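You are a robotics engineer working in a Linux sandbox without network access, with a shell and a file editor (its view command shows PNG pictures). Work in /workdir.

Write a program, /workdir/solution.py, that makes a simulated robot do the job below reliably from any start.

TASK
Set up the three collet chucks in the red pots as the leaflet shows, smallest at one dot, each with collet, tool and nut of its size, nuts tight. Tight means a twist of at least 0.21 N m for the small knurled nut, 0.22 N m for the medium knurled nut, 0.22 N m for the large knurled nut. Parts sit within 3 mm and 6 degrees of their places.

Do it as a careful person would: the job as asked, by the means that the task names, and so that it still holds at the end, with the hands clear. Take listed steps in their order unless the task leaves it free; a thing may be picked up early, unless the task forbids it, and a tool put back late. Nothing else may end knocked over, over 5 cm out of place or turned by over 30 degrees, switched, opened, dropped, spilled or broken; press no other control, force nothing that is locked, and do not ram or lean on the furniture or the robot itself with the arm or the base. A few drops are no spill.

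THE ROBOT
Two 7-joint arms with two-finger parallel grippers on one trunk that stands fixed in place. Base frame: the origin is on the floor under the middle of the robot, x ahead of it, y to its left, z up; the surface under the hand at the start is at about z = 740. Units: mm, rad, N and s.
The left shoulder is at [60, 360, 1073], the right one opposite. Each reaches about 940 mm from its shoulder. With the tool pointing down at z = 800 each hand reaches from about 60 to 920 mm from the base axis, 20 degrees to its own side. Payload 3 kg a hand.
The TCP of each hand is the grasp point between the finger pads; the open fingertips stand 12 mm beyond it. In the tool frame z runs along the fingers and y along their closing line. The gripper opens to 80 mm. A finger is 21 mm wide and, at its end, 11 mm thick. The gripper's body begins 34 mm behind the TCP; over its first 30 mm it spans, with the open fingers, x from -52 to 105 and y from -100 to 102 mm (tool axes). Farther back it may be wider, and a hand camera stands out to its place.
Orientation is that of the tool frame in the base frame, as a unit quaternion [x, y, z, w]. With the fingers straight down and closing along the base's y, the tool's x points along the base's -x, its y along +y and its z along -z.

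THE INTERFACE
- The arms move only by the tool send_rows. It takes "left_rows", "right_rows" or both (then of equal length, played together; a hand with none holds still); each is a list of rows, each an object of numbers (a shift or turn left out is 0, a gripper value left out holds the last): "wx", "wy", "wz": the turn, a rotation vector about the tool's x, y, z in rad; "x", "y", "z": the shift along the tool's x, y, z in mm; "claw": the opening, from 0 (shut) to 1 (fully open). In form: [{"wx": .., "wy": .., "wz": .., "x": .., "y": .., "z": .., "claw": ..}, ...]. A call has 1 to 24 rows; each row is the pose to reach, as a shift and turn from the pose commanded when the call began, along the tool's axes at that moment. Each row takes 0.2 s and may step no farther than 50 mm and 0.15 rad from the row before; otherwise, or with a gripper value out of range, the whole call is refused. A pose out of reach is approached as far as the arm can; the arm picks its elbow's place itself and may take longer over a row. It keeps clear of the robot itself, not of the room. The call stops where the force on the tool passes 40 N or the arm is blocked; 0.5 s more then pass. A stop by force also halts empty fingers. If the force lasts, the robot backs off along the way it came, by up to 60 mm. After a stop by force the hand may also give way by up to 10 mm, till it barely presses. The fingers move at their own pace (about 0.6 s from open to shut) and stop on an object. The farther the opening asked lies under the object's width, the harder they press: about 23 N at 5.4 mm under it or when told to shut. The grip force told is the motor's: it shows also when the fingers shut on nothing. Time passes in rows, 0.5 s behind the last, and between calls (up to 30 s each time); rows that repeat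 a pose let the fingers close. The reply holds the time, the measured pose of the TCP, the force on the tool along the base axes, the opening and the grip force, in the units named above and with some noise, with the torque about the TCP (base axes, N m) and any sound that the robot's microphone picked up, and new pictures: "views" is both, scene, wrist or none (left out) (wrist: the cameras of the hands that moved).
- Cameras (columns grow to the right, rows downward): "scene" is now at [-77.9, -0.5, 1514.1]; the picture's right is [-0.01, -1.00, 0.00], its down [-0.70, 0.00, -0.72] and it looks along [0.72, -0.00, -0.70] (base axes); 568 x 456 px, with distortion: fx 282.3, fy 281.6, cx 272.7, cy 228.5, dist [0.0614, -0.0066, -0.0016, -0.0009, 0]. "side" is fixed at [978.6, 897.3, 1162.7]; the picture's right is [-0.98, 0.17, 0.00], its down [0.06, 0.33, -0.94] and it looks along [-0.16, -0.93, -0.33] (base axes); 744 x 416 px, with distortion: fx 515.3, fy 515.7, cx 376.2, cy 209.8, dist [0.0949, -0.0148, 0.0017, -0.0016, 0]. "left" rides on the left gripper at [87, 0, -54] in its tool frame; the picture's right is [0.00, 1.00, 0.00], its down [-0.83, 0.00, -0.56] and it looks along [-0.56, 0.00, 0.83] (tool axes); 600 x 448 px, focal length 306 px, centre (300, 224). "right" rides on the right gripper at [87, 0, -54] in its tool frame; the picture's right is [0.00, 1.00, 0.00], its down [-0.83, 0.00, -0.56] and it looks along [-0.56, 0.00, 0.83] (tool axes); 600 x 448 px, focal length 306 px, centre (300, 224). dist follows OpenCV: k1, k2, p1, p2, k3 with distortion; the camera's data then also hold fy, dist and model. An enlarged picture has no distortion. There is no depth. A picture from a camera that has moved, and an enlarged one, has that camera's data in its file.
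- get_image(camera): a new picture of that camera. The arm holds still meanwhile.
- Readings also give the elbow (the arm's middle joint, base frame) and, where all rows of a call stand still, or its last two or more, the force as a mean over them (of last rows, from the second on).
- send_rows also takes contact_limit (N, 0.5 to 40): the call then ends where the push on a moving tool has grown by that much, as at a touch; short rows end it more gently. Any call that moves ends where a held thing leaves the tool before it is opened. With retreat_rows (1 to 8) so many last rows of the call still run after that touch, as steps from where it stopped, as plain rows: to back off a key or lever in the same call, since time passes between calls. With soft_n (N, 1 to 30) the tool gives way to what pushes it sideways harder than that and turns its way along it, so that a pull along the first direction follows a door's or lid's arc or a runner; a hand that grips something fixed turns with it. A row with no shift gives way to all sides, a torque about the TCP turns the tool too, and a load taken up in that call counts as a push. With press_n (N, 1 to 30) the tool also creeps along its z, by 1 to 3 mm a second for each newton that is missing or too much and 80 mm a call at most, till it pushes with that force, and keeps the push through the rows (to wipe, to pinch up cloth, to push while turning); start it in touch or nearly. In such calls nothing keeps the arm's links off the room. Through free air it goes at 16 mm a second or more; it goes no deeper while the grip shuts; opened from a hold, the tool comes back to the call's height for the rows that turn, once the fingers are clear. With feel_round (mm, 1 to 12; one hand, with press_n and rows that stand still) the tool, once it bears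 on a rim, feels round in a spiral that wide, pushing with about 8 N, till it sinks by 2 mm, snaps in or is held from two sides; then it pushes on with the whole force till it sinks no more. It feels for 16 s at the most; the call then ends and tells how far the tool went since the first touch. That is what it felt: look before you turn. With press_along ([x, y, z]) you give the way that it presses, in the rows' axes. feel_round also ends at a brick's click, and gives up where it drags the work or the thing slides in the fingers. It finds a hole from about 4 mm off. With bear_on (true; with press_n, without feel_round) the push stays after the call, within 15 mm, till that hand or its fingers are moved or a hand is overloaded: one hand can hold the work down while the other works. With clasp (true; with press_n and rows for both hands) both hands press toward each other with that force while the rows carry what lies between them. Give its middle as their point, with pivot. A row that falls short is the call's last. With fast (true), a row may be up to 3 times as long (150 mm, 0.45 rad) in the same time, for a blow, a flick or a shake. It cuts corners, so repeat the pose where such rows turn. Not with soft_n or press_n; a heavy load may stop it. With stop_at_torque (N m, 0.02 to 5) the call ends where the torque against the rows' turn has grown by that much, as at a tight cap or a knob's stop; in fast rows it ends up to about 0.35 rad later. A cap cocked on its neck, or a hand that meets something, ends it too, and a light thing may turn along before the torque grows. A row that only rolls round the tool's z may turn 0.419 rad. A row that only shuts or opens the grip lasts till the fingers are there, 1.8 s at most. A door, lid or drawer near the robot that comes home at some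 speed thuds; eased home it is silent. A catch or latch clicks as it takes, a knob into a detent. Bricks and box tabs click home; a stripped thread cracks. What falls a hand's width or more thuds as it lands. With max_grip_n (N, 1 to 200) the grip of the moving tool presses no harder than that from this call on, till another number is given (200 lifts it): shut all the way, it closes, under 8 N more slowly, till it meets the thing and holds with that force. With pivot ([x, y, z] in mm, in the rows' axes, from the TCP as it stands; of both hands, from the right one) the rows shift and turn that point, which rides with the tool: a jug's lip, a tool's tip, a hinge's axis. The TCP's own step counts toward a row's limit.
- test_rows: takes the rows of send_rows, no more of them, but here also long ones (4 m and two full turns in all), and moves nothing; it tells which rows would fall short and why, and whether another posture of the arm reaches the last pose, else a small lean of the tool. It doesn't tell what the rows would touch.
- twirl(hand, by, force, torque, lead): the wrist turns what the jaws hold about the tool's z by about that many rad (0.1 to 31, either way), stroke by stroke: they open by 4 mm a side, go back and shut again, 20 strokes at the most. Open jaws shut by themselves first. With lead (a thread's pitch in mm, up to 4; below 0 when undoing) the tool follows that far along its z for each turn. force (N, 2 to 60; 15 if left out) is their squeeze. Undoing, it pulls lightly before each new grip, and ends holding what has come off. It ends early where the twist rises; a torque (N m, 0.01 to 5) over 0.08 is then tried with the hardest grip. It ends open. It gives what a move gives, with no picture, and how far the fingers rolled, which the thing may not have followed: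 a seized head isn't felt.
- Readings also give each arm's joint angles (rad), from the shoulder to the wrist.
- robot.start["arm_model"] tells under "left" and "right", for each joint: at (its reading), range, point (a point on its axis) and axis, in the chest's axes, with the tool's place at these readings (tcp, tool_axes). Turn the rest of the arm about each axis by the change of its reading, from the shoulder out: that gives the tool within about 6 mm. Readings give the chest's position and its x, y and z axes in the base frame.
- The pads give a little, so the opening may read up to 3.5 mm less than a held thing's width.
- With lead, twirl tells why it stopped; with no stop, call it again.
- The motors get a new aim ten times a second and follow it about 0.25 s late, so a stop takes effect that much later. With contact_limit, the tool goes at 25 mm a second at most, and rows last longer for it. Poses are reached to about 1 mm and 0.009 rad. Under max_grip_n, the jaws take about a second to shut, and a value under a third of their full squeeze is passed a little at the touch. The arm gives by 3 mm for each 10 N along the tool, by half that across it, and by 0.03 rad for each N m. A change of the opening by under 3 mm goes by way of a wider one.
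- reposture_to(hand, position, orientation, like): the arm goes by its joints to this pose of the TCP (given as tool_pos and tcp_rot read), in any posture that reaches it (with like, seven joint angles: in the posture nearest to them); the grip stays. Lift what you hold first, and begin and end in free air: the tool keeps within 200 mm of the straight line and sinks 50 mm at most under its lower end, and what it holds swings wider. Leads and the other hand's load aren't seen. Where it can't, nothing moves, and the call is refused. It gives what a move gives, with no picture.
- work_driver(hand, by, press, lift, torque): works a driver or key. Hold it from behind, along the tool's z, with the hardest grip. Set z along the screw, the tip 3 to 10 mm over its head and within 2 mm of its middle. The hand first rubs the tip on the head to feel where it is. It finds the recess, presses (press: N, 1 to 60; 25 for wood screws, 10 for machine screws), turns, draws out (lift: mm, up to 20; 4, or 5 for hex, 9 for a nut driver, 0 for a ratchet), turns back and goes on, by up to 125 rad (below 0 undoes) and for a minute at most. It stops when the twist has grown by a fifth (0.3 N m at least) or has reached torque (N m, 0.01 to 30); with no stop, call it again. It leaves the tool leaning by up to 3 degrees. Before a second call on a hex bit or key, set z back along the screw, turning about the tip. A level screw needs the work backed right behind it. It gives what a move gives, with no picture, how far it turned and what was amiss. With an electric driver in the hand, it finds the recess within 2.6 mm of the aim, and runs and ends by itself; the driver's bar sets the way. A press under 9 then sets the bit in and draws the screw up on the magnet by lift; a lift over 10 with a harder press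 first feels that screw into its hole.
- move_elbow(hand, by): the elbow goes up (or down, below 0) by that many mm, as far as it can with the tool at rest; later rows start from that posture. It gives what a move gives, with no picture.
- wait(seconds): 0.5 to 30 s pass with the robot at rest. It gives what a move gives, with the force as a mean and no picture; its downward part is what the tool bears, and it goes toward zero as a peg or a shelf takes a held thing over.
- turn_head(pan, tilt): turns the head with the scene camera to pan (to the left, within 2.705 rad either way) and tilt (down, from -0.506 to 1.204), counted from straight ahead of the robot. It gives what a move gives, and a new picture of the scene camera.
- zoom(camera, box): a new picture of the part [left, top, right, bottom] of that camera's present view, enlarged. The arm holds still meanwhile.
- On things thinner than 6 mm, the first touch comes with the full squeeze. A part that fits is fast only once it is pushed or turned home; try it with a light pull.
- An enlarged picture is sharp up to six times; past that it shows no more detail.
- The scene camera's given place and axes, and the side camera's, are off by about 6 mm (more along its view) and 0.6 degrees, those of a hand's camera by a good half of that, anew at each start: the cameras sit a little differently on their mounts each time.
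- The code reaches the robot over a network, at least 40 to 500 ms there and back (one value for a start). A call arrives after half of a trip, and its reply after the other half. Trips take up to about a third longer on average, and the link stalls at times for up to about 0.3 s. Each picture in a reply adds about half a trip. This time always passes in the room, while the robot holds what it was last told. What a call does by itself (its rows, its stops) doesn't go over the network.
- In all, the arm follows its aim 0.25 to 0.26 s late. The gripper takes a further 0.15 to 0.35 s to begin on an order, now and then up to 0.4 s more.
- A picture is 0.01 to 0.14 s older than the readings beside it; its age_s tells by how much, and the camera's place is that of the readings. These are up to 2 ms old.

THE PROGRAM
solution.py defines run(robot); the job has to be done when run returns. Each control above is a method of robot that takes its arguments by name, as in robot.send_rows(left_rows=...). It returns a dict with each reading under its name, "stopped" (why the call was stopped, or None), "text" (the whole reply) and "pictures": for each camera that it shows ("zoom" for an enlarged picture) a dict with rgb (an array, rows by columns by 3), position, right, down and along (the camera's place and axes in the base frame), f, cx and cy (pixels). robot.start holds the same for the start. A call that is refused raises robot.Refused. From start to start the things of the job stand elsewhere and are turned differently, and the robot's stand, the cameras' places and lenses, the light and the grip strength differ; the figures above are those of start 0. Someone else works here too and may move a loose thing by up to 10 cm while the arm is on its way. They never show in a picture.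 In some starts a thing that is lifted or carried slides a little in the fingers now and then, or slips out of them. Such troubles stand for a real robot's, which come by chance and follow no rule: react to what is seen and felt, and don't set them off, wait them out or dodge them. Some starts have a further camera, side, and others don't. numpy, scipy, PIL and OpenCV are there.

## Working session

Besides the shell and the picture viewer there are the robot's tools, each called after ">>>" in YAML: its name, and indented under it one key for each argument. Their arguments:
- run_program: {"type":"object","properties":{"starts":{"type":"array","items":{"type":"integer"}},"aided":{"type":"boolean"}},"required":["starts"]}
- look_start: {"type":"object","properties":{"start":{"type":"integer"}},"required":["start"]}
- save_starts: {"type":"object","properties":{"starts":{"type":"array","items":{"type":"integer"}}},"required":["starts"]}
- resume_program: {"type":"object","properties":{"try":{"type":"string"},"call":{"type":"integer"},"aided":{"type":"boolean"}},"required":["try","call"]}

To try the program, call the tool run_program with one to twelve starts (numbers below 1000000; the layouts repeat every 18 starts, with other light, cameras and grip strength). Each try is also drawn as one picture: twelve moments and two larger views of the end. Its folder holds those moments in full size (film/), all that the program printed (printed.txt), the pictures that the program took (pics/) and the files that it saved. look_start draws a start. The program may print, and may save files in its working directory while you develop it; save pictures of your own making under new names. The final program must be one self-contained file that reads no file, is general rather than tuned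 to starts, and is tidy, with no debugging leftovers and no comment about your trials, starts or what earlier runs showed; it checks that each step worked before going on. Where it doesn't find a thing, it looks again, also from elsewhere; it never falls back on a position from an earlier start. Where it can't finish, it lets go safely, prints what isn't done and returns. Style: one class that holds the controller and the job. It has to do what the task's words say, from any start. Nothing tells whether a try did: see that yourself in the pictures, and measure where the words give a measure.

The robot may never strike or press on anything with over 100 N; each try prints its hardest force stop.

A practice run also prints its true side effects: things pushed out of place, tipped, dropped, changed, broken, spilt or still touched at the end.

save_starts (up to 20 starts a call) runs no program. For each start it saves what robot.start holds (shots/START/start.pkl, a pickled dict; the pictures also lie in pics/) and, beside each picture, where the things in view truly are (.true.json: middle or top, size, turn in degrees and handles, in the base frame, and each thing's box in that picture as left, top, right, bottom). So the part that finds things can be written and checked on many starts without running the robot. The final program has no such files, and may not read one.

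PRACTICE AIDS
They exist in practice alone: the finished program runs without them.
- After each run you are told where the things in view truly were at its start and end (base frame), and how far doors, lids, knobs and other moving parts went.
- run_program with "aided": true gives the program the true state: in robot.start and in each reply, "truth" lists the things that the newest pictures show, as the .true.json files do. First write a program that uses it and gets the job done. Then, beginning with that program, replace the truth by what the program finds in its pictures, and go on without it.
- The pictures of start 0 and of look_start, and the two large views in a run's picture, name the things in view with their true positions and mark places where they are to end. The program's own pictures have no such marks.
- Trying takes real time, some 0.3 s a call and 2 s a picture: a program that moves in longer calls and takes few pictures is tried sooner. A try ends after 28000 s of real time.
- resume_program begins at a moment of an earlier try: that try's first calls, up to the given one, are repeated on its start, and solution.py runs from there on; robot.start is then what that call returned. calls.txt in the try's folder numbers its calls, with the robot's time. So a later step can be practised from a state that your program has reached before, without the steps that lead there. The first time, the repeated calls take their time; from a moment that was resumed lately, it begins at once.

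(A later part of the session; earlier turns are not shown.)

```bash
cd /workdir && cat src/a_head.py src/b_init.py src/c_see.py
```

```text
"""Sets up three collet chucks in the red pots: chucks, collets, tools, then nuts, tightened.

The hand cameras survey the table and are calibrated against each other and the pots. Every part
is a solid of revolution whose outline is fitted to the edges in the pictures. Grasps and paths
are chosen on a height map of what was found. Each part is handled until it is seen in its seat.
Units are mm, rad, N and s; heights in the constants count from the table.
"""
import itertools
from types import SimpleNamespace as Record

import cv2
import numpy as np
from scipy.optimize import least_squares, linear_sum_assignment
from scipy.spatial.transform import Rotation

HANDS = {'left': 1, 'right': -1}
UP, RISE = np.array([0., 0., 1.]), np.array([0., 0., 1., 0., 0., 0.])
SIZES = ('small', 'medium', 'large')
KINDS = ('chuck', 'collet', 'tool', 'nut')

# The height map and the colour votes share this grid over the work area.
CELL, CORNER, GRID = 2., np.array([150., -760.]), (760, 530)

# Fixtures.
TABLE, TABLE_COLOUR = 740., np.array([68., 90., 120.])
POT_PITCH, POT_FOOT, POT_TOP, POT_RADIUS, POT_BORE, KEY_OFFSET, KEY_HEIGHT = 90., 11.4, 63.3, 27., 16.2, 21.5, 7.
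PLATE, DOT_RADIUS, DOT_PITCH, DOT_OFFSET = (270., 85., 10.), 5.6, 15., 34.
LEAFLET_WIDTH, LEAFLET_DEPTH, LEAFLET_HEIGHT, LEAFLET_SLOPE = 420., 193., 265., np.radians(65)
RACKS = {'chuck': Record(foot=(250., 100., 5.), block=(250., 70., 58.), floor=9., pitch=85.),
         'collet': Record(foot=(190., 38., 5.), block=(160., 38., 12.), floor=5., pitch=56.),
         'tool': Record(foot=(190., 36., 5.), block=(160., 35., 32.), floor=5., pitch=56.)}

# Parts, by size.
NOSE_RADIUS, FLANGE_RADIUS, FLANGE, CHUCK_LENGTH = (11., 12.5, 16.), 23., (50.4, 66.4), 102.4
SLOT_HALF_WIDTH, SLOT_FLOOR, CHUCK_BALANCE = 8.3, 16.1, 57.
COLLET_RADIUS, COLLET_FOOT, COLLET_LENGTH = (8.5, 10.5, 13.), (5.95, 7.45, 9.65), (27.5, 31.5, 34.)
TOOL_RADIUS, TOOL_LENGTH, TOOL_SHADE = (4., 5., 6.), (66., 70., 72.), ((5, 62), (62, 135), (34, 86))
NUT_RADIUS, NUT_LENGTH, NUT_TRAVEL, THREAD_PITCH = (14., 17., 21.), 22.5, 6., 1.5
SEAT_TOP = {'chuck': 116.4, 'collet': 126., 'tool': 164., 'nut': 136.}
# The twist that shows a nut has met its seat, one just over what makes it tight, and the one aimed for.
TWIST_SEATED, TWIST_TIGHT, TWIST_AIMED = .11, .23, .33
# How far above its seat a part may be let go, and how deep it goes in from the first possible touch.
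EARLY = {'chuck': 1., 'collet': 5., 'tool': 5., 'nut': 1.}
ENTRY = {'chuck': lambda size: 47., 'collet': lambda size: COLLET_LENGTH[size] - 9.6,
         'tool': lambda size: TOOL_LENGTH[size] - 38., 'nut': lambda size: 50.5}
# The heights above its seat at which a part in a pot is looked for.
RISES = {'chuck': (0, 4, 7, 12), 'collet': (0, 4, 8, 14), 'tool': (0, 8, 16), 'nut': (-6, -3, 0, 4, 8)}
# How far short of its seat a part that has slid in the fingers may stop and still be in.
DROP_IN = {'chuck': 9., 'collet': 9., 'tool': 13., 'nut': 9.}
MOVE_COST, MOST_TRIES, SEARCH_TRIES, WRING_STROKES, WRING_STOPS = 3., 15, 3, 8, 3

# The share of an outline that must lie on edges for a part to count as seen, and as plainly standing.
SEEN, PLAIN = .28, .35
# The least length of outline that must do so, less a fifth of all in view.
LEAST_MERIT = {'chuck': 30., 'collet': 11., 'tool': 3.5, 'nut': 17.}

# The robot.
CAMERA_AT, CAMERA_PITCH, CAMERA_FOCAL = np.array([87., 0., -53.]), np.radians(34.2), 305.8
CAMERA_AXES = np.array([[0, -np.cos(CAMERA_PITCH), -np.sin(CAMERA_PITCH)], [1, 0, 0],
                        [0, -np.sin(CAMERA_PITCH), np.cos(CAMERA_PITCH)]])
PICTURE = np.array([600, 448])
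PAD_HALF, PAD_AHEAD, FINGER_HALF, FINGER_AHEAD = 8.75, 3.25, 10.5, 12.
FINGER = (((0, 13), (-6, 12)), ((3, 20), (-15, -6)), ((8, 27), (-34, -15)))
BODY = (((-22, 22), (-102, 102), (-44, -34)), ((-31, 31), (-102, 102), (-108, -44)),
        ((-52, -30), (-18, 18), (-82, -42)), ((60, 110), (-15, 15), (-86, -50)), ((30, 80), (-15, 15), (-100, -68)))
BULGE_AT, BULGE_RADIUS = np.array([0., 56., -68.5]), 46.
SHOULDER, UPPER_ARM, FOREARM, FOREARM_KINK = np.array([60., 360., 1073.]), 326.6, 392.8, .21
WRIST_BACK, WRIST_ASIDE, ARM_RADIUS, ELBOW_RADIUS, ELBOW_SWAY = 207., 88., 56., 92., .5
HOUSING_ASIDE, HOUSING_RADIUS, ROLL_RANGE = 50., 70., (-3.648, 2.077)
# How far from its shoulder the hand can still turn freely.
TURNING_REACH = 730.
# Room to keep beside and under the fingers, the hand's body and the arm.
TIGHT, CLOSE = ((2, .8), (2, 1), (8, 2)), ((2, .8), (6, 2), (12, 8))
ROOMY, WIDE = ((6, .8), (14, 6), (24, 20)), ((14, 15), (24, 15), (30, 20))
YAWS = np.radians(np.arange(0, 360, 15))
# How the hand may be rolled round a lying part and skewed across it, to fit between other things.
DODGES = np.radians(list(itertools.product((0, -8, 8, -16, 16, -26, 26), (0, -10, 10, -20, 20))))
SURVEY = ((330, 380, -.3, 9), (350, 80, .1, 9), (560, 170, 1.1, 22), (600, 430, -1.57, 0),
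          (740, 60, -2.6, 22), (800, 330, -2.9, 19))
SURVEY_HEIGHTS, PARK = (1130., 1170., 1150.), np.array([350., 520., 1080.])


def unit(v):
    return v / np.maximum(np.linalg.norm(v, axis=-1, keepdims=True), 1e-9)


def wrap(angle, period=2 * np.pi):
    return (angle + period / 2) % period - period / 2


def turn(vector):
    return Rotation.from_rotvec(vector).as_matrix()


def heading(azimuth):
    return np.stack([np.cos(azimuth), np.sin(azimuth), np.zeros_like(azimuth)], -1)


def tilted(tilt, azimuth):
    """The axis that is tipped from the vertical by tilt toward azimuth."""
    return heading(azimuth) * np.sin(tilt) + UP * np.cos(tilt)


def attitude(angles):
    """Tool axes for a yaw, a lean of the fingers toward heading(yaw + pi), and a cant of their closing line."""
    return Rotation.from_euler('ZXY', np.asarray(angles)[..., [0, 2, 1]] + (0, 0, np.pi)).as_matrix()


def angles_of(axes):
    return np.stack([np.arctan2(-axes[..., 0, 1], axes[..., 1, 1]), np.arctan2(axes[..., 2, 0], -axes[..., 2, 2]),
                     np.arcsin(axes[..., 2, 1])], -1)


def solid(skin, hollow, circles, faint=()):
    """A solid of revolution: its outside upward, its inside downward, and its plain and faint circles.

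    All are given as pairs of radius and height.
    """
    skin, section = np.array(skin, float), np.array(skin + hollow, float)
    rings, limbs = [], []
    for r, z in (*circles, *faint):
        count, weight = int(np.clip(2.5 * r, 16, 48)), .35 if (r, z) in faint else 1.
        rings += [(r, z, a, weight * 2 * np.pi * r / count) for a in np.arange(count) * 2 * np.pi / count]
    for (r0, z0), (r1, z1) in zip(skin, skin[1:]):
        count = int(np.hypot(r1 - r0, z1 - z0) / 2.5) * (z1 - z0 > 2)
        limbs += [(r0 + (r1 - r0) * t, z0 + (z1 - z0) * t, (r1 - r0) / (z1 - z0), side, (z1 - z0) / count)
                  for t in (np.arange(count) + .5) / max(count, 1) for side in (-1, 1)]
    radius, length = section.max(0)
    filled = np.zeros((int(length * 4) + 9, int(radius * 8) + 17), np.uint8)
    for side in (-1, 1):
        cv2.fillPoly(filled, [np.round(section * (4 * side, 4) + (filled.shape[1] // 2, 4)).astype(np.int32)], 1)
    inside = cv2.erode(filled, np.ones((3, 3), np.uint8))[:, filled.shape[1] // 2:] > 0
    hull = np.vstack([(0, 0), skin, (0, length)])
    cloud = [(r * np.cos(a), r * np.sin(a), z) for p, q in zip(hull, hull[1:])
             for r, z in np.linspace(p, q, int(np.linalg.norm(q - p) / 1.4) + 2)
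             for a in np.linspace(0, 2 * np.pi, int(4.5 * r) + 2)]
    return Record(rings=np.array(rings), limbs=np.array(limbs).reshape(-1, 5), inside=inside,
                  skin=skin, cloud=np.array(cloud), radius=radius, length=length)


def box(x, y, z, step):
    """Points on the faces of a box."""
    grid = np.stack(np.meshgrid(*[np.linspace(a, b, int(np.ceil(abs(b - a) / step)) + 1) for a, b in (x, y, z)]), -1)
    points = grid.reshape(-1, 3)
    return points[((points == points.min(0)) | (points == points.max(0))).any(1)]


def ball(radius, count):
    """Points spread evenly over a sphere."""
    return radius * tilted(np.arccos(np.linspace(-1, 1, count))[:, None], np.arange(count) * 2.4)


def placed(points, pose):
    """Points of a solid's own frame, in the frame that its pose is given in."""
    first = unit(np.cross(pose.axis, (.36, .48, .8)))
    return pose.foot + points @ np.stack([first, np.cross(pose.axis, first), pose.axis])


def shape_of(kind, size):
    nose, collet, tool = NOSE_RADIUS[size], COLLET_RADIUS[size], TOOL_RADIUS[size]
    if kind == 'chuck':
        (low, high), top, r = FLANGE, CHUCK_LENGTH, FLANGE_RADIUS
        flange = [(r, low + .6), (r, low + 6.8), (r, high - 5.2), (r, high - .7)]
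        crown = [(nose, high), (nose, top - 11.2), (nose, top - .7), (nose - .9, top)]
        bore = [(collet, top - .7), (.77 * collet, top - 1.87 * collet)]
        return solid([(8.8, 0), (15.9, low - 2), (15.9, low), *flange, *crown],
                     [(collet + .7, top), *bore, (0, bore[1][1]), (0, 0)], [(8.8, 0), *flange, *crown, *bore])
    if kind == 'collet':
        top = COLLET_LENGTH[size]
        foot, crown = (COLLET_FOOT[size], .3), [(collet, top - 1.6), (collet - 1.25, top)]
        bore = [(tool + .2, top - .8), (tool + .2, 0)]
        skin = [(foot[0] - .3, 0), foot, (collet, top - 11), *crown]
        return solid(skin, [(tool + 1, top), *bore], [foot, *crown, *bore])
    if kind == 'tool':
        top, tool = TOOL_LENGTH[size], tool - .1
        stepped = [(tool, top - 17.5), (tool, top - 8.8), (2, top - 8.6), (2, top)]
        tip = ([(tool, top - 2.4)], stepped, [(tool, top - 5.5)])[size]
        plain, fluted = (tip, []) if tip is stepped else ([], tip)
        return solid([(tool, 0), *tip, (0, top)], [(0, 0)], [(tool, 0), *plain], fluted)
    r, top = NUT_RADIUS[size] - .15, NUT_LENGTH
    skin = [(r - .4, 0), (r, .4), (r, top - 2.3), (r - 2.15, top)]
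    hole = [(tool + .85, top - .9), (tool + .85, top - 3.6)]
    return solid(skin, [(tool + 1.7, top), *hole, (nose, top - 3.6), (nose, 0)], [*skin[1:], *hole, (nose, 0)])


def grips_of(kind, size):
    """Where a part can be held: height of the pads' middle, width, and least and most slant of the hand in degrees."""
    if kind == 'chuck':
        return (85., 2 * NOSE_RADIUS[size], 0, 90), (np.mean(FLANGE), 2 * FLANGE_RADIUS, 50, 130)
    if kind == 'collet':
        length, width = COLLET_LENGTH[size], 2 * COLLET_RADIUS[size]
        return (length - 1.5, width, 0, 100), (length - 7, width, 0, 180)
    if kind == 'tool':
        length, width = TOOL_LENGTH[size], 2 * TOOL_RADIUS[size]
        return (length - 18, width, 0, 120), (length / 2, width, 50, 130)
    return (NUT_LENGTH - .8, 2 * NUT_RADIUS[size], 0, 50), (NUT_LENGTH / 2, 2 * NUT_RADIUS[size], 0, 180)


class Trouble(Exception):
    """A step did not go as planned."""


# A fit that finds nothing to work on in its pictures ends a step just as trouble does.
FAULTS = (Trouble, ValueError, cv2.error)


class Fitter:
    """The controller and the job."""

    def __init__(self, robot):
        self.robot = robot
        self.state = dict(robot.start)
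        self.mount, self.mount_weight = {hand: np.zeros(6) for hand in HANDS}, None
        self.table_colour = dict.fromkeys(HANDS, TABLE_COLOUR)
        self.pots, self.row, self.holes = None, 0., {}
        self.bench = self.leaflet = self.first_survey = self.survey_height = None
        self.ground = np.zeros(GRID, np.float32)
        self.heights = self.layers = self.widened = None
        self.parts = {(kind, size): Record(kind=kind, size=size, name=f'{SIZES[size]} {kind}',
                                           shape=shape_of(kind, size), grips=grips_of(kind, size), pose=None,
                                           first=None, done=False, doubtful=False, jammed=False, failed=[],
                                           tries=0, setbacks=0)
                      for kind in KINDS for size in range(3)}
        self.spots, self.looks, self.carrying, self.lots = [], [], None, np.random.default_rng(0)
        wall, mouth = [(POT_RADIUS, 0), (POT_RADIUS, POT_TOP - POT_FOOT)], (POT_BORE, POT_TOP - POT_FOOT)
        self.pot_shape = solid(wall, [mouth, (9, 3), (0, 3), (0, 0)], [*wall, mouth])
        self.finger = np.vstack([box((-FINGER_HALF, FINGER_HALF), *extent, 4.) for extent in FINGER])
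        collar = [np.c_[radius * heading(YAWS)[:, :2], np.full(len(YAWS), -back)]
                  for radius in (45, 68, 90) for back in (108, 140)]
        bulges = [BULGE_AT * (1, side, 1) + ball(BULGE_RADIUS, 260) for side in (-1, 1)]
        body = np.vstack([box(*extent, 10.) for extent in BODY] + collar + bulges)
        self.body = body[np.linalg.norm(abs(body) - abs(BULGE_AT), axis=1) > BULGE_RADIUS - 1]
        inner = -tilted(np.arcsin(np.linspace(0, .9, 70) ** .5)[:, None], np.arange(70) * 2.4)
        self.bowl = np.vstack([inner, heading(YAWS)])
        self.chart()

    # ---------------------------------------------------------------- pictures and outlines

    def view(self, hand, picture, gap=80., shrink=1.):
        """A picture with its camera, the pixels clear of the fingers, its colours and its field of edges.

        Colours are judged against the blue of the table, which also outlines shiny parts better than their shading.
        """
        rgb = cv2.resize(np.ascontiguousarray(picture['rgb']), None, fx=1 / shrink, fy=1 / shrink,
                         interpolation=cv2.INTER_AREA)
        axes = Rotation.from_matrix(np.stack([picture[k] for k in ('right', 'down', 'along')], 1)).as_matrix()
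        view = Record(hand=hand, rgb=rgb, told_axes=axes, told_eye=np.array(picture['position'], float),
                      f=picture['f'] / shrink, centre=np.array([picture['cx'], picture['cy']]) / shrink - .5)
        x, y = np.meshgrid(*[(np.arange(n) - c) / view.f for n, c in zip(rgb.shape[1::-1], view.centre)])
        view.clear = ((y < .26) | (abs(x) < gap / 235 - .012)).astype(np.float32)
        smooth = cv2.GaussianBlur(rgb.astype(np.float32), (0, 0), .7)
        blue = (smooth[..., 2] > 1.35 * smooth[..., 0]) & (smooth[..., 2] > 35)
        if blue.mean() > .15:
            self.table_colour[hand] = np.median(smooth[blue], 0)
        view.tone = smooth * np.float32(TABLE_COLOUR / self.table_colour[hand])
        view.bare = np.clip((view.tone[..., 2] / (view.tone[..., 0] + 12) - 1.15) / .2, 0, 1)
        shading = self.edge_field(smooth, (.025 * cv2.blur(smooth.mean(2), (5, 5))) ** 2 + .5)
        border = self.edge_field(cv2.GaussianBlur(view.bare, (0, 0), .7), .02)
        stronger = np.linalg.norm(border, axis=2) > np.linalg.norm(shading, axis=2)
        view.edges = np.dstack([np.where(stronger[..., None], border, shading), np.ones_like(view.clear)])
        view.edges *= view.clear[..., None]
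        self.remount([view], self.mount)
        return view

    @staticmethod
    def edge_field(image, faint):
        """Edges as vectors at twice their normal's angle, of length near one where they stand out."""
        gx, gy = (np.atleast_3d(cv2.Sobel(image, -1, *order, scale=.125)) for order in ((1, 0), (0, 1)))
< truncated lines 269-359 >
... def polish(self, views, shape, pose, freedom, reaches=(2., 1.4, 1., .8)):
        """Draws a pose onto the edges; freedom's rows are the shifts and turns allowed, at their likely size."""
        start, amount = pose, np.zeros(len(freedom))
        pivot = start.foot + start.axis * shape.length * .7
        for reach in np.repeat(reaches, 2):
            matrix, vector = np.eye(len(freedom)), -amount
            for view in views:
                points, tangents = self.outline(view, shape, pose)
                if len(points):
                    offset, gradient, weight = self.misfits(view, points, tangents, reach)
                    jacobian = np.c_[gradient, np.cross(points - pivot, gradient)] @ freedom.T
                    matrix += jacobian.T @ (jacobian * weight[:, None])
                    vector += jacobian.T @ (offset * weight)
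            amount = amount + np.linalg.solve(matrix, vector)
            twist = amount @ freedom
            rotation = turn(twist[3:])
            pose = Record(foot=pivot + twist[:3] + rotation @ (start.foot - pivot), axis=rotation @ start.axis)
        found, total = self.support(views, lambda view: self.outline(view, shape, pose))
        pose.match, pose.merit = found[0] / total[0], (found[0] - .2 * total[0]) / len(views)
        return pose

    # ---------------------------------------------------------------- calibration and fixtures

    def match_features(self, views):
        """Sets the camera mounts so that rays to the same spots meet."""
        rays, marks = [], []
        for view in views:
            spots, described = cv2.SIFT_create(0, 3, .01, 10, 1.6, True).detectAndCompute(
                cv2.cvtColor(view.rgb, cv2.COLOR_RGB2GRAY), view.clear.astype(np.uint8))
            rays.append(np.c_[(np.array([s.pt for s in spots]) - view.centre) / view.f, np.ones(len(spots))])
            marks.append(np.sqrt(described / described.sum(1, keepdims=True)))
        pairs = []
        for i, j in itertools.combinations(range(len(views)), 2):
            planes = unit(np.cross(views[j].eye - views[i].eye, rays[i] @ views[i].axes.T))
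            alike = (marks[i] @ marks[j].T) * (abs(planes @ views[j].axes @ rays[j].T) < .04)
            partner, (second, first) = alike.argmax(1), np.sort(alike, 1)[:, -2:].T
            sure = (alike.argmax(0)[partner] == np.arange(len(partner))) & (first > .9)
            pairs += [(i, j, *rays[i][k], *rays[j][partner[k]])
                      for k in np.flatnonzero(sure & (1 - first < .55 * (1 - second)))]
        pairs, scale = np.array(pairs), np.repeat([1., .002], 3)
        one, other = pairs[:, :2].astype(int).T

        def meet(x):
            self.remount(views, dict(zip(HANDS, x.reshape(2, 6) * scale)))
            eyes, axes = np.array([view.eye for view in views]), np.array([view.axes for view in views])
            a, b = np.einsum('nij,nj->ni', axes[one], pairs[:, 2:5]), np.einsum('nij,nj->ni', axes[other], pairs[:, 5:])
            base, normal = eyes[other] - eyes[one], np.cross(a, b)
            s, t = ((np.cross(base, v) * normal).sum(1) / (normal ** 2).sum(1) for v in (b, a))
            return (base * unit(normal)).sum(1) * CAMERA_FOCAL / np.hypot(s, t), eyes[one] + a * s[:, None], s

        x = np.zeros(12)
        _, spots, depth = meet(x)
        keep = (depth > 60) & (abs(spots[:, 2] - TABLE - 130) < 170)
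        for tolerance in (2., .6, .25):
            fit = least_squares(lambda x: np.r_[meet(x)[0][keep], .03 * x], x, loss='cauchy', f_scale=tolerance)
            x = fit.x
        self.mount_weight = fit.jac.T @ fit.jac / np.outer(np.tile(scale, 2), np.tile(scale, 2))
        meet(x)

    @staticmethod
    def paint(views):
        """Marks the colours in wide views."""
        for view in views:
            r, g, b = np.moveaxis(view.tone, 2, 0)
            blue = (b > 1.45 * r) & (b > 1.16 * g) & (g > 1.12 * r) & (b > 45)
            red = r > 1.7 * g
            view.colour = {'blue': blue, 'other': ~blue, 'red': red & (r > 30),
                           'gold': (g > 1.25 * b) & ~red & (r > 35),
                           'dark': (np.maximum(r, b) < 95) & (b < 1.45 * r) & (r < 1.2 * b)}

    def cover(self, view, things):
        """The pixels that some solids fill, each given as its shape and its pose."""
        mask = np.zeros(view.clear.shape, np.uint8)
        for shape, pose in things:
            points = placed(shape.cloud[::5], pose)
            if ((points - view.eye) @ view.axes[:, 2] > 20).all():
                cv2.fillConvexPoly(mask, cv2.convexHull(self.project(view, points).round().astype(np.int32)), 1)
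        return cv2.dilate(mask, np.ones((3, 3), np.uint8)) > 0

    def mark_changes(self, views):
        """Marks what has come since the first survey, and blanks out the things whose places are known."""
        known = [(self.pot_shape, self.pot_pose(place)) for place in self.pots]
        known += [(part.shape, part.pose) for part in self.parts.values() if part.pose]
        gone = [(part.shape, part.first) for part in self.parts.values()
                if part.first and (part.pose or self.ground[self.cells(part.first.foot)])]
        for view, old in zip(views, self.first_survey):
            warp = self.plane(view, 0) @ np.linalg.inv(old.plane)
            before, near = cv2.warpPerspective(old.tone, warp, view.clear.shape[::-1]), np.ones((3, 3), np.uint8)
            change = np.maximum(view.tone - cv2.dilate(before, near), cv2.erode(before, near) - view.tone).max(2)
            shadow = np.where(before[..., 2] > 1.3 * before[..., 0], .14, .3) * before.max(2) + 3
            view.colour['new'] = (change > shadow) & ~view.colour['blue'] & ~self.cover(view, gone)
            view.clear = view.clear * ~self.cover(view, known)

    @staticmethod
    def plane(view, height):
        """The homography from the grid at a height over the table to a picture."""
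        lens = np.array([[view.f, 0, view.centre[0]], [0, view.f, view.centre[1]], [0, 0, 1]])
        return lens @ view.axes.T @ np.c_[np.eye(3)[:, :2] * CELL, np.r_[CORNER, TABLE + height] - view.eye]

    def vote(self, views, colour, height):
        """For each cell at a height over the table: the share of the views that show a colour there."""
        votes = sum(cv2.warpPerspective(np.dstack([view.colour[colour] * view.clear, view.clear]),
                                        self.plane(view, height), GRID[::-1],
                                        flags=cv2.INTER_LINEAR | cv2.WARP_INVERSE_MAP) for view in views)
        return votes[..., 0] / np.maximum(votes[..., 1], 2.5)

    @staticmethod
    def peaks(image, radius, least):
        """The places where a map, averaged over a disc, is highest; the best come first."""
        disc = cv2.getStructuringElement(cv2.MORPH_ELLIPSE, (2 * round(radius / CELL) + 1,) * 2)
        mean = cv2.GaussianBlur(cv2.filter2D(image.astype(np.float32), -1, disc / disc.sum()), (0, 0), 1)
        rows, columns = np.nonzero((mean > least) & (mean >= cv2.dilate(mean, disc)))
        order = np.argsort(-mean[rows, columns])
        return CORNER + CELL * np.c_[columns, rows][order]

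    def find_pots(self, views):
        spots = self.peaks(self.vote(views, 'red', POT_TOP - 20) ** 2, POT_RADIUS, .3)[:8]
        rows = [(np.linalg.norm(a + c - 2 * b) + abs(np.linalg.norm(c - a) - 2 * POT_PITCH), a, b, c)
                for a, b, c in itertools.permutations(spots, 3)]
        error, *pots = min(rows, key=lambda row: row[0], default=(np.inf,))
        if error > 25:
            raise Trouble('the pots were not found')
        self.pots = np.array([self.polish(views, self.pot_shape, self.pot_pose(pot), 5 * np.eye(6)[:2],
                                          (4., 2., 1.)).foot[:2] for pot in pots])

    def read_dots(self, views):
        """Puts the pots in the order of the dots on the plate beside them."""
        along, across = heading(self.row), heading(self.row + np.pi / 2)
        rim, tangents = DOT_RADIUS * heading(YAWS), heading(YAWS + np.pi / 2)

        def seen(pot, count, side):
            middle = self.pot_pose(self.pots[pot]).foot + across * DOT_OFFSET * side
            points = np.vstack([middle + along * DOT_PITCH * (dot - (count - 1) / 2) + rim for dot in range(count)])
            return self.support(views, lambda view: (points, np.tile(tangents, (count, 1))))[0][0]

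        marks = {key: seen(*key) for key in itertools.product(range(3), (1, 2, 3), (-1, 1))}
        order, _ = max(itertools.product(itertools.permutations(range(3)), (-1, 1)),
                       key=lambda way: sum(marks[pot, count, way[1]] for count, pot in enumerate(way[0], 1)))
        self.pots = self.pots[list(order)]

    def refine_mounts(self, views):
        """Fits the camera mounts and the pots' places together to the pots' edges."""
        prior = np.concatenate([self.mount[hand] for hand in HANDS])
        self.heights = np.where(self.heights > POT_TOP + 1, self.heights, 0)
        for reach in (3., 3., 2., 1.5, 1., 1., .8, .8):
            mounts = np.concatenate([self.mount[hand] for hand in HANDS])
            matrix, vector = np.eye(18) * 1e-3, np.zeros(18)
            matrix[:12, :12] += self.mount_weight
            vector[:12] = self.mount_weight @ (prior - mounts)
            for view, (pot, place) in itertools.product(views, enumerate(self.pots)):
                points, tangents = self.outline(view, self.pot_shape, self.pot_pose(place))
                offset, gradient, weight = self.misfits(view, points, tangents, reach)
                jacobian, first = np.zeros((len(points), 18)), 6 * list(HANDS).index(view.hand)
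                jacobian[:, first:first + 6] = -np.c_[gradient @ view.axes,
                                                      np.cross(points - view.eye, gradient) @ view.axes]
                jacobian[:, 12 + 2 * pot:14 + 2 * pot] = gradient[:, :2]
                matrix += jacobian.T @ (jacobian * weight[:, None])
                vector += jacobian.T @ (offset * weight)
            step = np.linalg.solve(matrix, vector)
            self.remount(views, dict(zip(HANDS, (mounts + step[:12]).reshape(2, 6))))
            self.pots = self.pots + step[12:].reshape(3, 2)
        self.row = np.arctan2(*(self.pots[2] - self.pots[0])[::-1])

    @staticmethod
    def pot_pose(place):
        return Record(foot=np.r_[place, TABLE + POT_FOOT], axis=UP)

    def find_rectangle(self, image, length, width, band, open_back=False):
        """Where a filled rectangle stands out best from a clear band round it (or round its front half)."""
        u, v, band, span = *np.round(np.array([length / 2, width / 2, band]) / CELL).astype(int), 300
        inner, outer = (u, v, 0 if open_back else v), (u + band, v + band, 0 if open_back else v + band)

        def best(yaw):
            axes = turn(UP * yaw)[:2, :2]
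            origin = (self.pots[1] - CORNER) / CELL - axes @ (span, span)
            turned = cv2.warpAffine(image, np.c_[axes, origin], (2 * span, 2 * span),
                                    flags=cv2.INTER_LINEAR | cv2.WARP_INVERSE_MAP)
            sums = [cv2.boxFilter(turned, -1, (2 * a + 1, b + c + 1), anchor=(a, b), normalize=False)
                    for a, b, c in (inner, outer)]
            areas = [float((2 * a + 1) * (b + c + 1)) for a, b, c in (inner, outer)]
            _, score, _, cell = cv2.minMaxLoc(sums[0] / areas[0] - (sums[1] - sums[0]) / (areas[1] - areas[0]))
            return Record(score=score, yaw=yaw, at=CORNER + CELL * (origin + axes @ cell))

        rough = max(map(best, np.radians(np.arange(0, 360 if open_back else 180, 4))), key=lambda r: r.score)
        return max(map(best, rough.yaw + np.radians(np.arange(-3, 3.1, .5))), key=lambda r: r.score)

    @staticmethod
    def local(place):
        """The grid's coordinates along and across something that stands at place.at, turned by place.yaw."""
        y, x = np.ogrid[:GRID[0], :GRID[1]]
        x, y = CORNER[0] + CELL * x - place.at[0], CORNER[1] + CELL * y - place.at[1]
        return x * np.cos(place.yaw) + y * np.sin(place.yaw), y * np.cos(place.yaw) - x * np.sin(place.yaw)

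    def footprint(self, place, length, width):
        u, v = self.local(place)
        return (abs(u) <= length / 2) & (abs(v) <= width / 2)

    def find_fixtures(self, views):
        """The table's extent, the leaflet's stand and the racks, as a map of heights."""
        blue = cv2.morphologyEx((self.vote(views, 'blue', 0) > .6).astype(np.uint8), cv2.MORPH_OPEN, np.ones((9, 9)))
        self.bench = cv2.fillConvexPoly(np.zeros(GRID, np.uint8), cv2.convexHull(cv2.findNonZero(blue)), 1) > 0
        taken = self.vote(views, 'other', 3) ** 3
        stand = self.find_rectangle(taken, LEAFLET_WIDTH, LEAFLET_DEPTH, 16, open_back=True)
        if heading(stand.yaw + np.pi / 2)[:2] @ (stand.at - self.pots[1]) < 0:
            stand.yaw += np.pi
        depth = self.local(stand)[1] + LEAFLET_DEPTH / 2
        self.leaflet = self.footprint(stand, LEAFLET_WIDTH + 4, LEAFLET_DEPTH + 4)
        self.ground = np.float32(self.leaflet * np.clip((depth + 4) * np.tan(LEAFLET_SLOPE), 1, LEAFLET_HEIGHT))
        plate = self.footprint(Record(at=self.pots.mean(0), yaw=self.row), *PLATE[:2])
        self.ground[plate] = PLATE[2]
        taken[self.leaflet | plate | ~self.bench] = 0
        places = []
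        for rack in RACKS.values():
            places.append(self.find_rectangle(taken, *rack.foot[:2], 8))
            taken[self.footprint(places[-1], *rack.foot[:2])] = 0
        if min(place.score for place in places + [stand]) < .4:
            raise Trouble('the racks and the leaflet were not all found')

        def top_edges(rack, place):
            along, across = heading(place.yaw), heading(place.yaw + np.pi / 2)
            points = [np.r_[place.at, TABLE + rack.block[2]] + along * u + across * side * rack.block[1] / 2
                      for u in np.linspace(-.45, .45, 20) * rack.block[0] for side in (-1, 1)]
            found, total = self.support(views, lambda view: (np.array(points), np.tile(along, (40, 1))),
                                        across * np.arange(-2, 2.1, .5)[:, None])
            return (found / total).max()

        places = max((places, [places[0], places[2], places[1]]),
                     key=lambda way: sum(map(top_edges, RACKS.values(), way)))
        for (kind, rack), place in zip(RACKS.items(), places):
            self.holes[kind] = place.at + heading(place.yaw)[:2] * rack.pitch * np.array([[-1], [0], [1]])
            for length, width, height in (rack.foot, rack.block):
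                self.ground[self.footprint(place, length, width)] = height
        for place in self.pots:
            u, v = self.local(Record(at=place, yaw=self.row))
            self.ground[np.hypot(u, v) <= POT_RADIUS] = POT_TOP
            self.ground[(abs(u) < 8) & (abs(abs(v) - KEY_OFFSET) < 4.5)] = POT_TOP + KEY_HEIGHT
```

```bash
cd /workdir && sed -n 30,125p src/c_see.py
```

```text
    def edge_field(image, faint):
        """Edges as vectors at twice their normal's angle, of length near one where they stand out."""
        gx, gy = (np.atleast_3d(cv2.Sobel(image, -1, *order, scale=.125)) for order in ((1, 0), (0, 1)))
        field = np.dstack([(gx * gx - gy * gy).mean(2), 2 * (gx * gy).mean(2)])
        strength = np.linalg.norm(field, axis=2)
        return field / (cv2.dilate(strength, np.ones((5, 5), np.uint8)) + 6 * np.median(strength) + faint)[..., None]

    def remount(self, views, mount):
        """Corrects the told camera poses by the shift and turn of each hand's camera on its mount."""
        self.mount = mount
        for view in views:
            view.eye = view.told_eye + view.told_axes @ mount[view.hand][:3]
            view.axes = view.told_axes @ turn(mount[view.hand][3:])

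    @staticmethod
    def project(view, points):
        local = (points - view.eye) @ view.axes
        return view.centre + view.f * local[..., :2] / np.maximum(local[..., 2:], 1.)

    @staticmethod
    def sample(image, pixels):
        return cv2.remap(image, np.ascontiguousarray(pixels, np.float32), None, cv2.INTER_LINEAR)

    @staticmethod
    def unhidden(shape, points, eye):
        """Which points on the solid the eye sees, all in the solid's own frame."""
        probes = points[:, None] + unit(eye - points)[:, None] * np.geomspace(.8, shape.length, 16)[:, None]
        rows = np.clip(probes[..., 2] * 4 + 4.5, 0, shape.inside.shape[0] - 1).astype(int)
        columns = np.minimum(np.hypot(probes[..., 0], probes[..., 1]) * 4 + .5, shape.inside.shape[1] - 1)
        return ~shape.inside[rows, columns.astype(int)].any(1)

    def outline(self, view, shape, pose):
        """The visible rims and limbs of a solid: points, and tangents as long as the share of each."""
        sight = view.eye - pose.foot
        rise = sight @ pose.axis
        toward = unit(sight - rise * pose.axis + 1e-6)
        frame, away = np.stack([toward, np.cross(pose.axis, toward), pose.axis]), sight @ toward
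        r, z, angle, share = shape.rings.T
        c, s = np.cos(angle), np.sin(angle)
        points, tangents = [np.c_[r * c, r * s, z]], [np.c_[-s, c, 0 * c] * share[:, None]]
        r, z, slope, side, share = shape.limbs.T
        c = (r + (rise - z) * slope) / max(away, 1e-3)
        s, exists = side * np.sqrt(np.maximum(1 - c * c, 0)), abs(c) < 1
        points = np.vstack(points + [np.c_[r * c, r * s, z][exists]])
        tangents = np.vstack(tangents + [(np.c_[slope * c, slope * s, 1 + 0 * c] * share[:, None])[exists]])
        seen = self.unhidden(shape, points, np.array([away, 0, rise]))
        points, tangents = pose.foot + points[seen] @ frame, tangents[seen] @ frame
        seen = self.in_sight(points, view.eye)
        return points[seen], tangents[seen]

    def in_sight(self, points, eye):
        """Which points are not hidden from an eye by the things on the height map."""
        probes = points[..., None, :] + unit(eye - points)[..., None, :] * np.geomspace(2, 120, 10)[:, None]
        return (probes[..., 2] > TABLE + self.heights[self.cells(probes)] - 1).all(-1)

    def trace(self, view, points, tangents):
        """Pixels, normals and lengths (in mm across the line of sight) of a drawn outline."""
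        pixels = self.project(view, points)
        along = self.project(view, points + .1 * tangents) - pixels
        sight = unit(points - view.eye)
        return pixels, unit(along)[:, ::-1] * (1, -1), np.linalg.norm(np.cross(tangents, sight), axis=1)

    def support(self, views, draw, shifts=np.zeros((1, 3))):
        """For each shift of an outline: the length of it that lies on edges, and the length in view."""
        found, total = np.zeros(len(shifts)), np.full(len(shifts), 1e-6)
        for view in views:
            points, tangents = draw(view)
            if len(points):
                pixels, normal, length = self.trace(view, points, tangents)
                middle = points.mean(0)
                moved = self.project(view, middle + shifts) - self.project(view, middle)
                field = self.sample(view.edges, pixels + moved[:, None])
                doubled = np.c_[normal[:, 0] ** 2 - normal[:, 1] ** 2, 2 * normal[:, 0] * normal[:, 1]]
                found += field[..., 0] @ (doubled[:, 0] * length) + field[..., 1] @ (doubled[:, 1] * length)
                total += field[..., 2] @ length
        return found, total

    def misfits(self, view, points, tangents, reach):
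        """Distances in pixels to the nearest edges, their change per mm of motion, and their weights."""
        pixels, normal, length = self.trace(view, points, tangents)
        steps = np.arange(-np.ceil(2 * reach + 1), np.ceil(2 * reach + 1) + 1)
        field = self.sample(view.edges, pixels[:, None] + steps[:, None] * normal[:, None])
        nx, ny = normal[:, :1], normal[:, 1:]
        response = field[..., 0] * (nx * nx - ny * ny) + field[..., 1] * 2 * nx * ny
        before, at, after = response[:, :-2], response[:, 1:-1], response[:, 2:]
        offset = steps[1:-1] + (after - before) / np.maximum(2 * (2 * at - before - after), 1e-6)
        merit = np.where((at > before) & (at >= after) & (at > .15), at / (1 + (offset / reach) ** 2) ** 2, 0)
        best = np.arange(len(points)), merit.argmax(1)
        depth = (points - view.eye) @ view.axes[:, 2]
        slant = ((pixels - view.centre) * normal).sum(1) / view.f
        gradient = (np.c_[normal, -slant] @ view.axes.T) * (view.f / depth)[:, None]
        return np.where(merit[best] > 0, offset[best], 0), gradient, merit[best] * length

    def polish(self, views, shape, pose, freedom, reaches=(2., 1.4, 1., .8)):
        """Draws a pose onto the edges; freedom's rows are the shifts and turns allowed, at their likely size."""
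        start, amount = pose, np.zeros(len(freedom))
```

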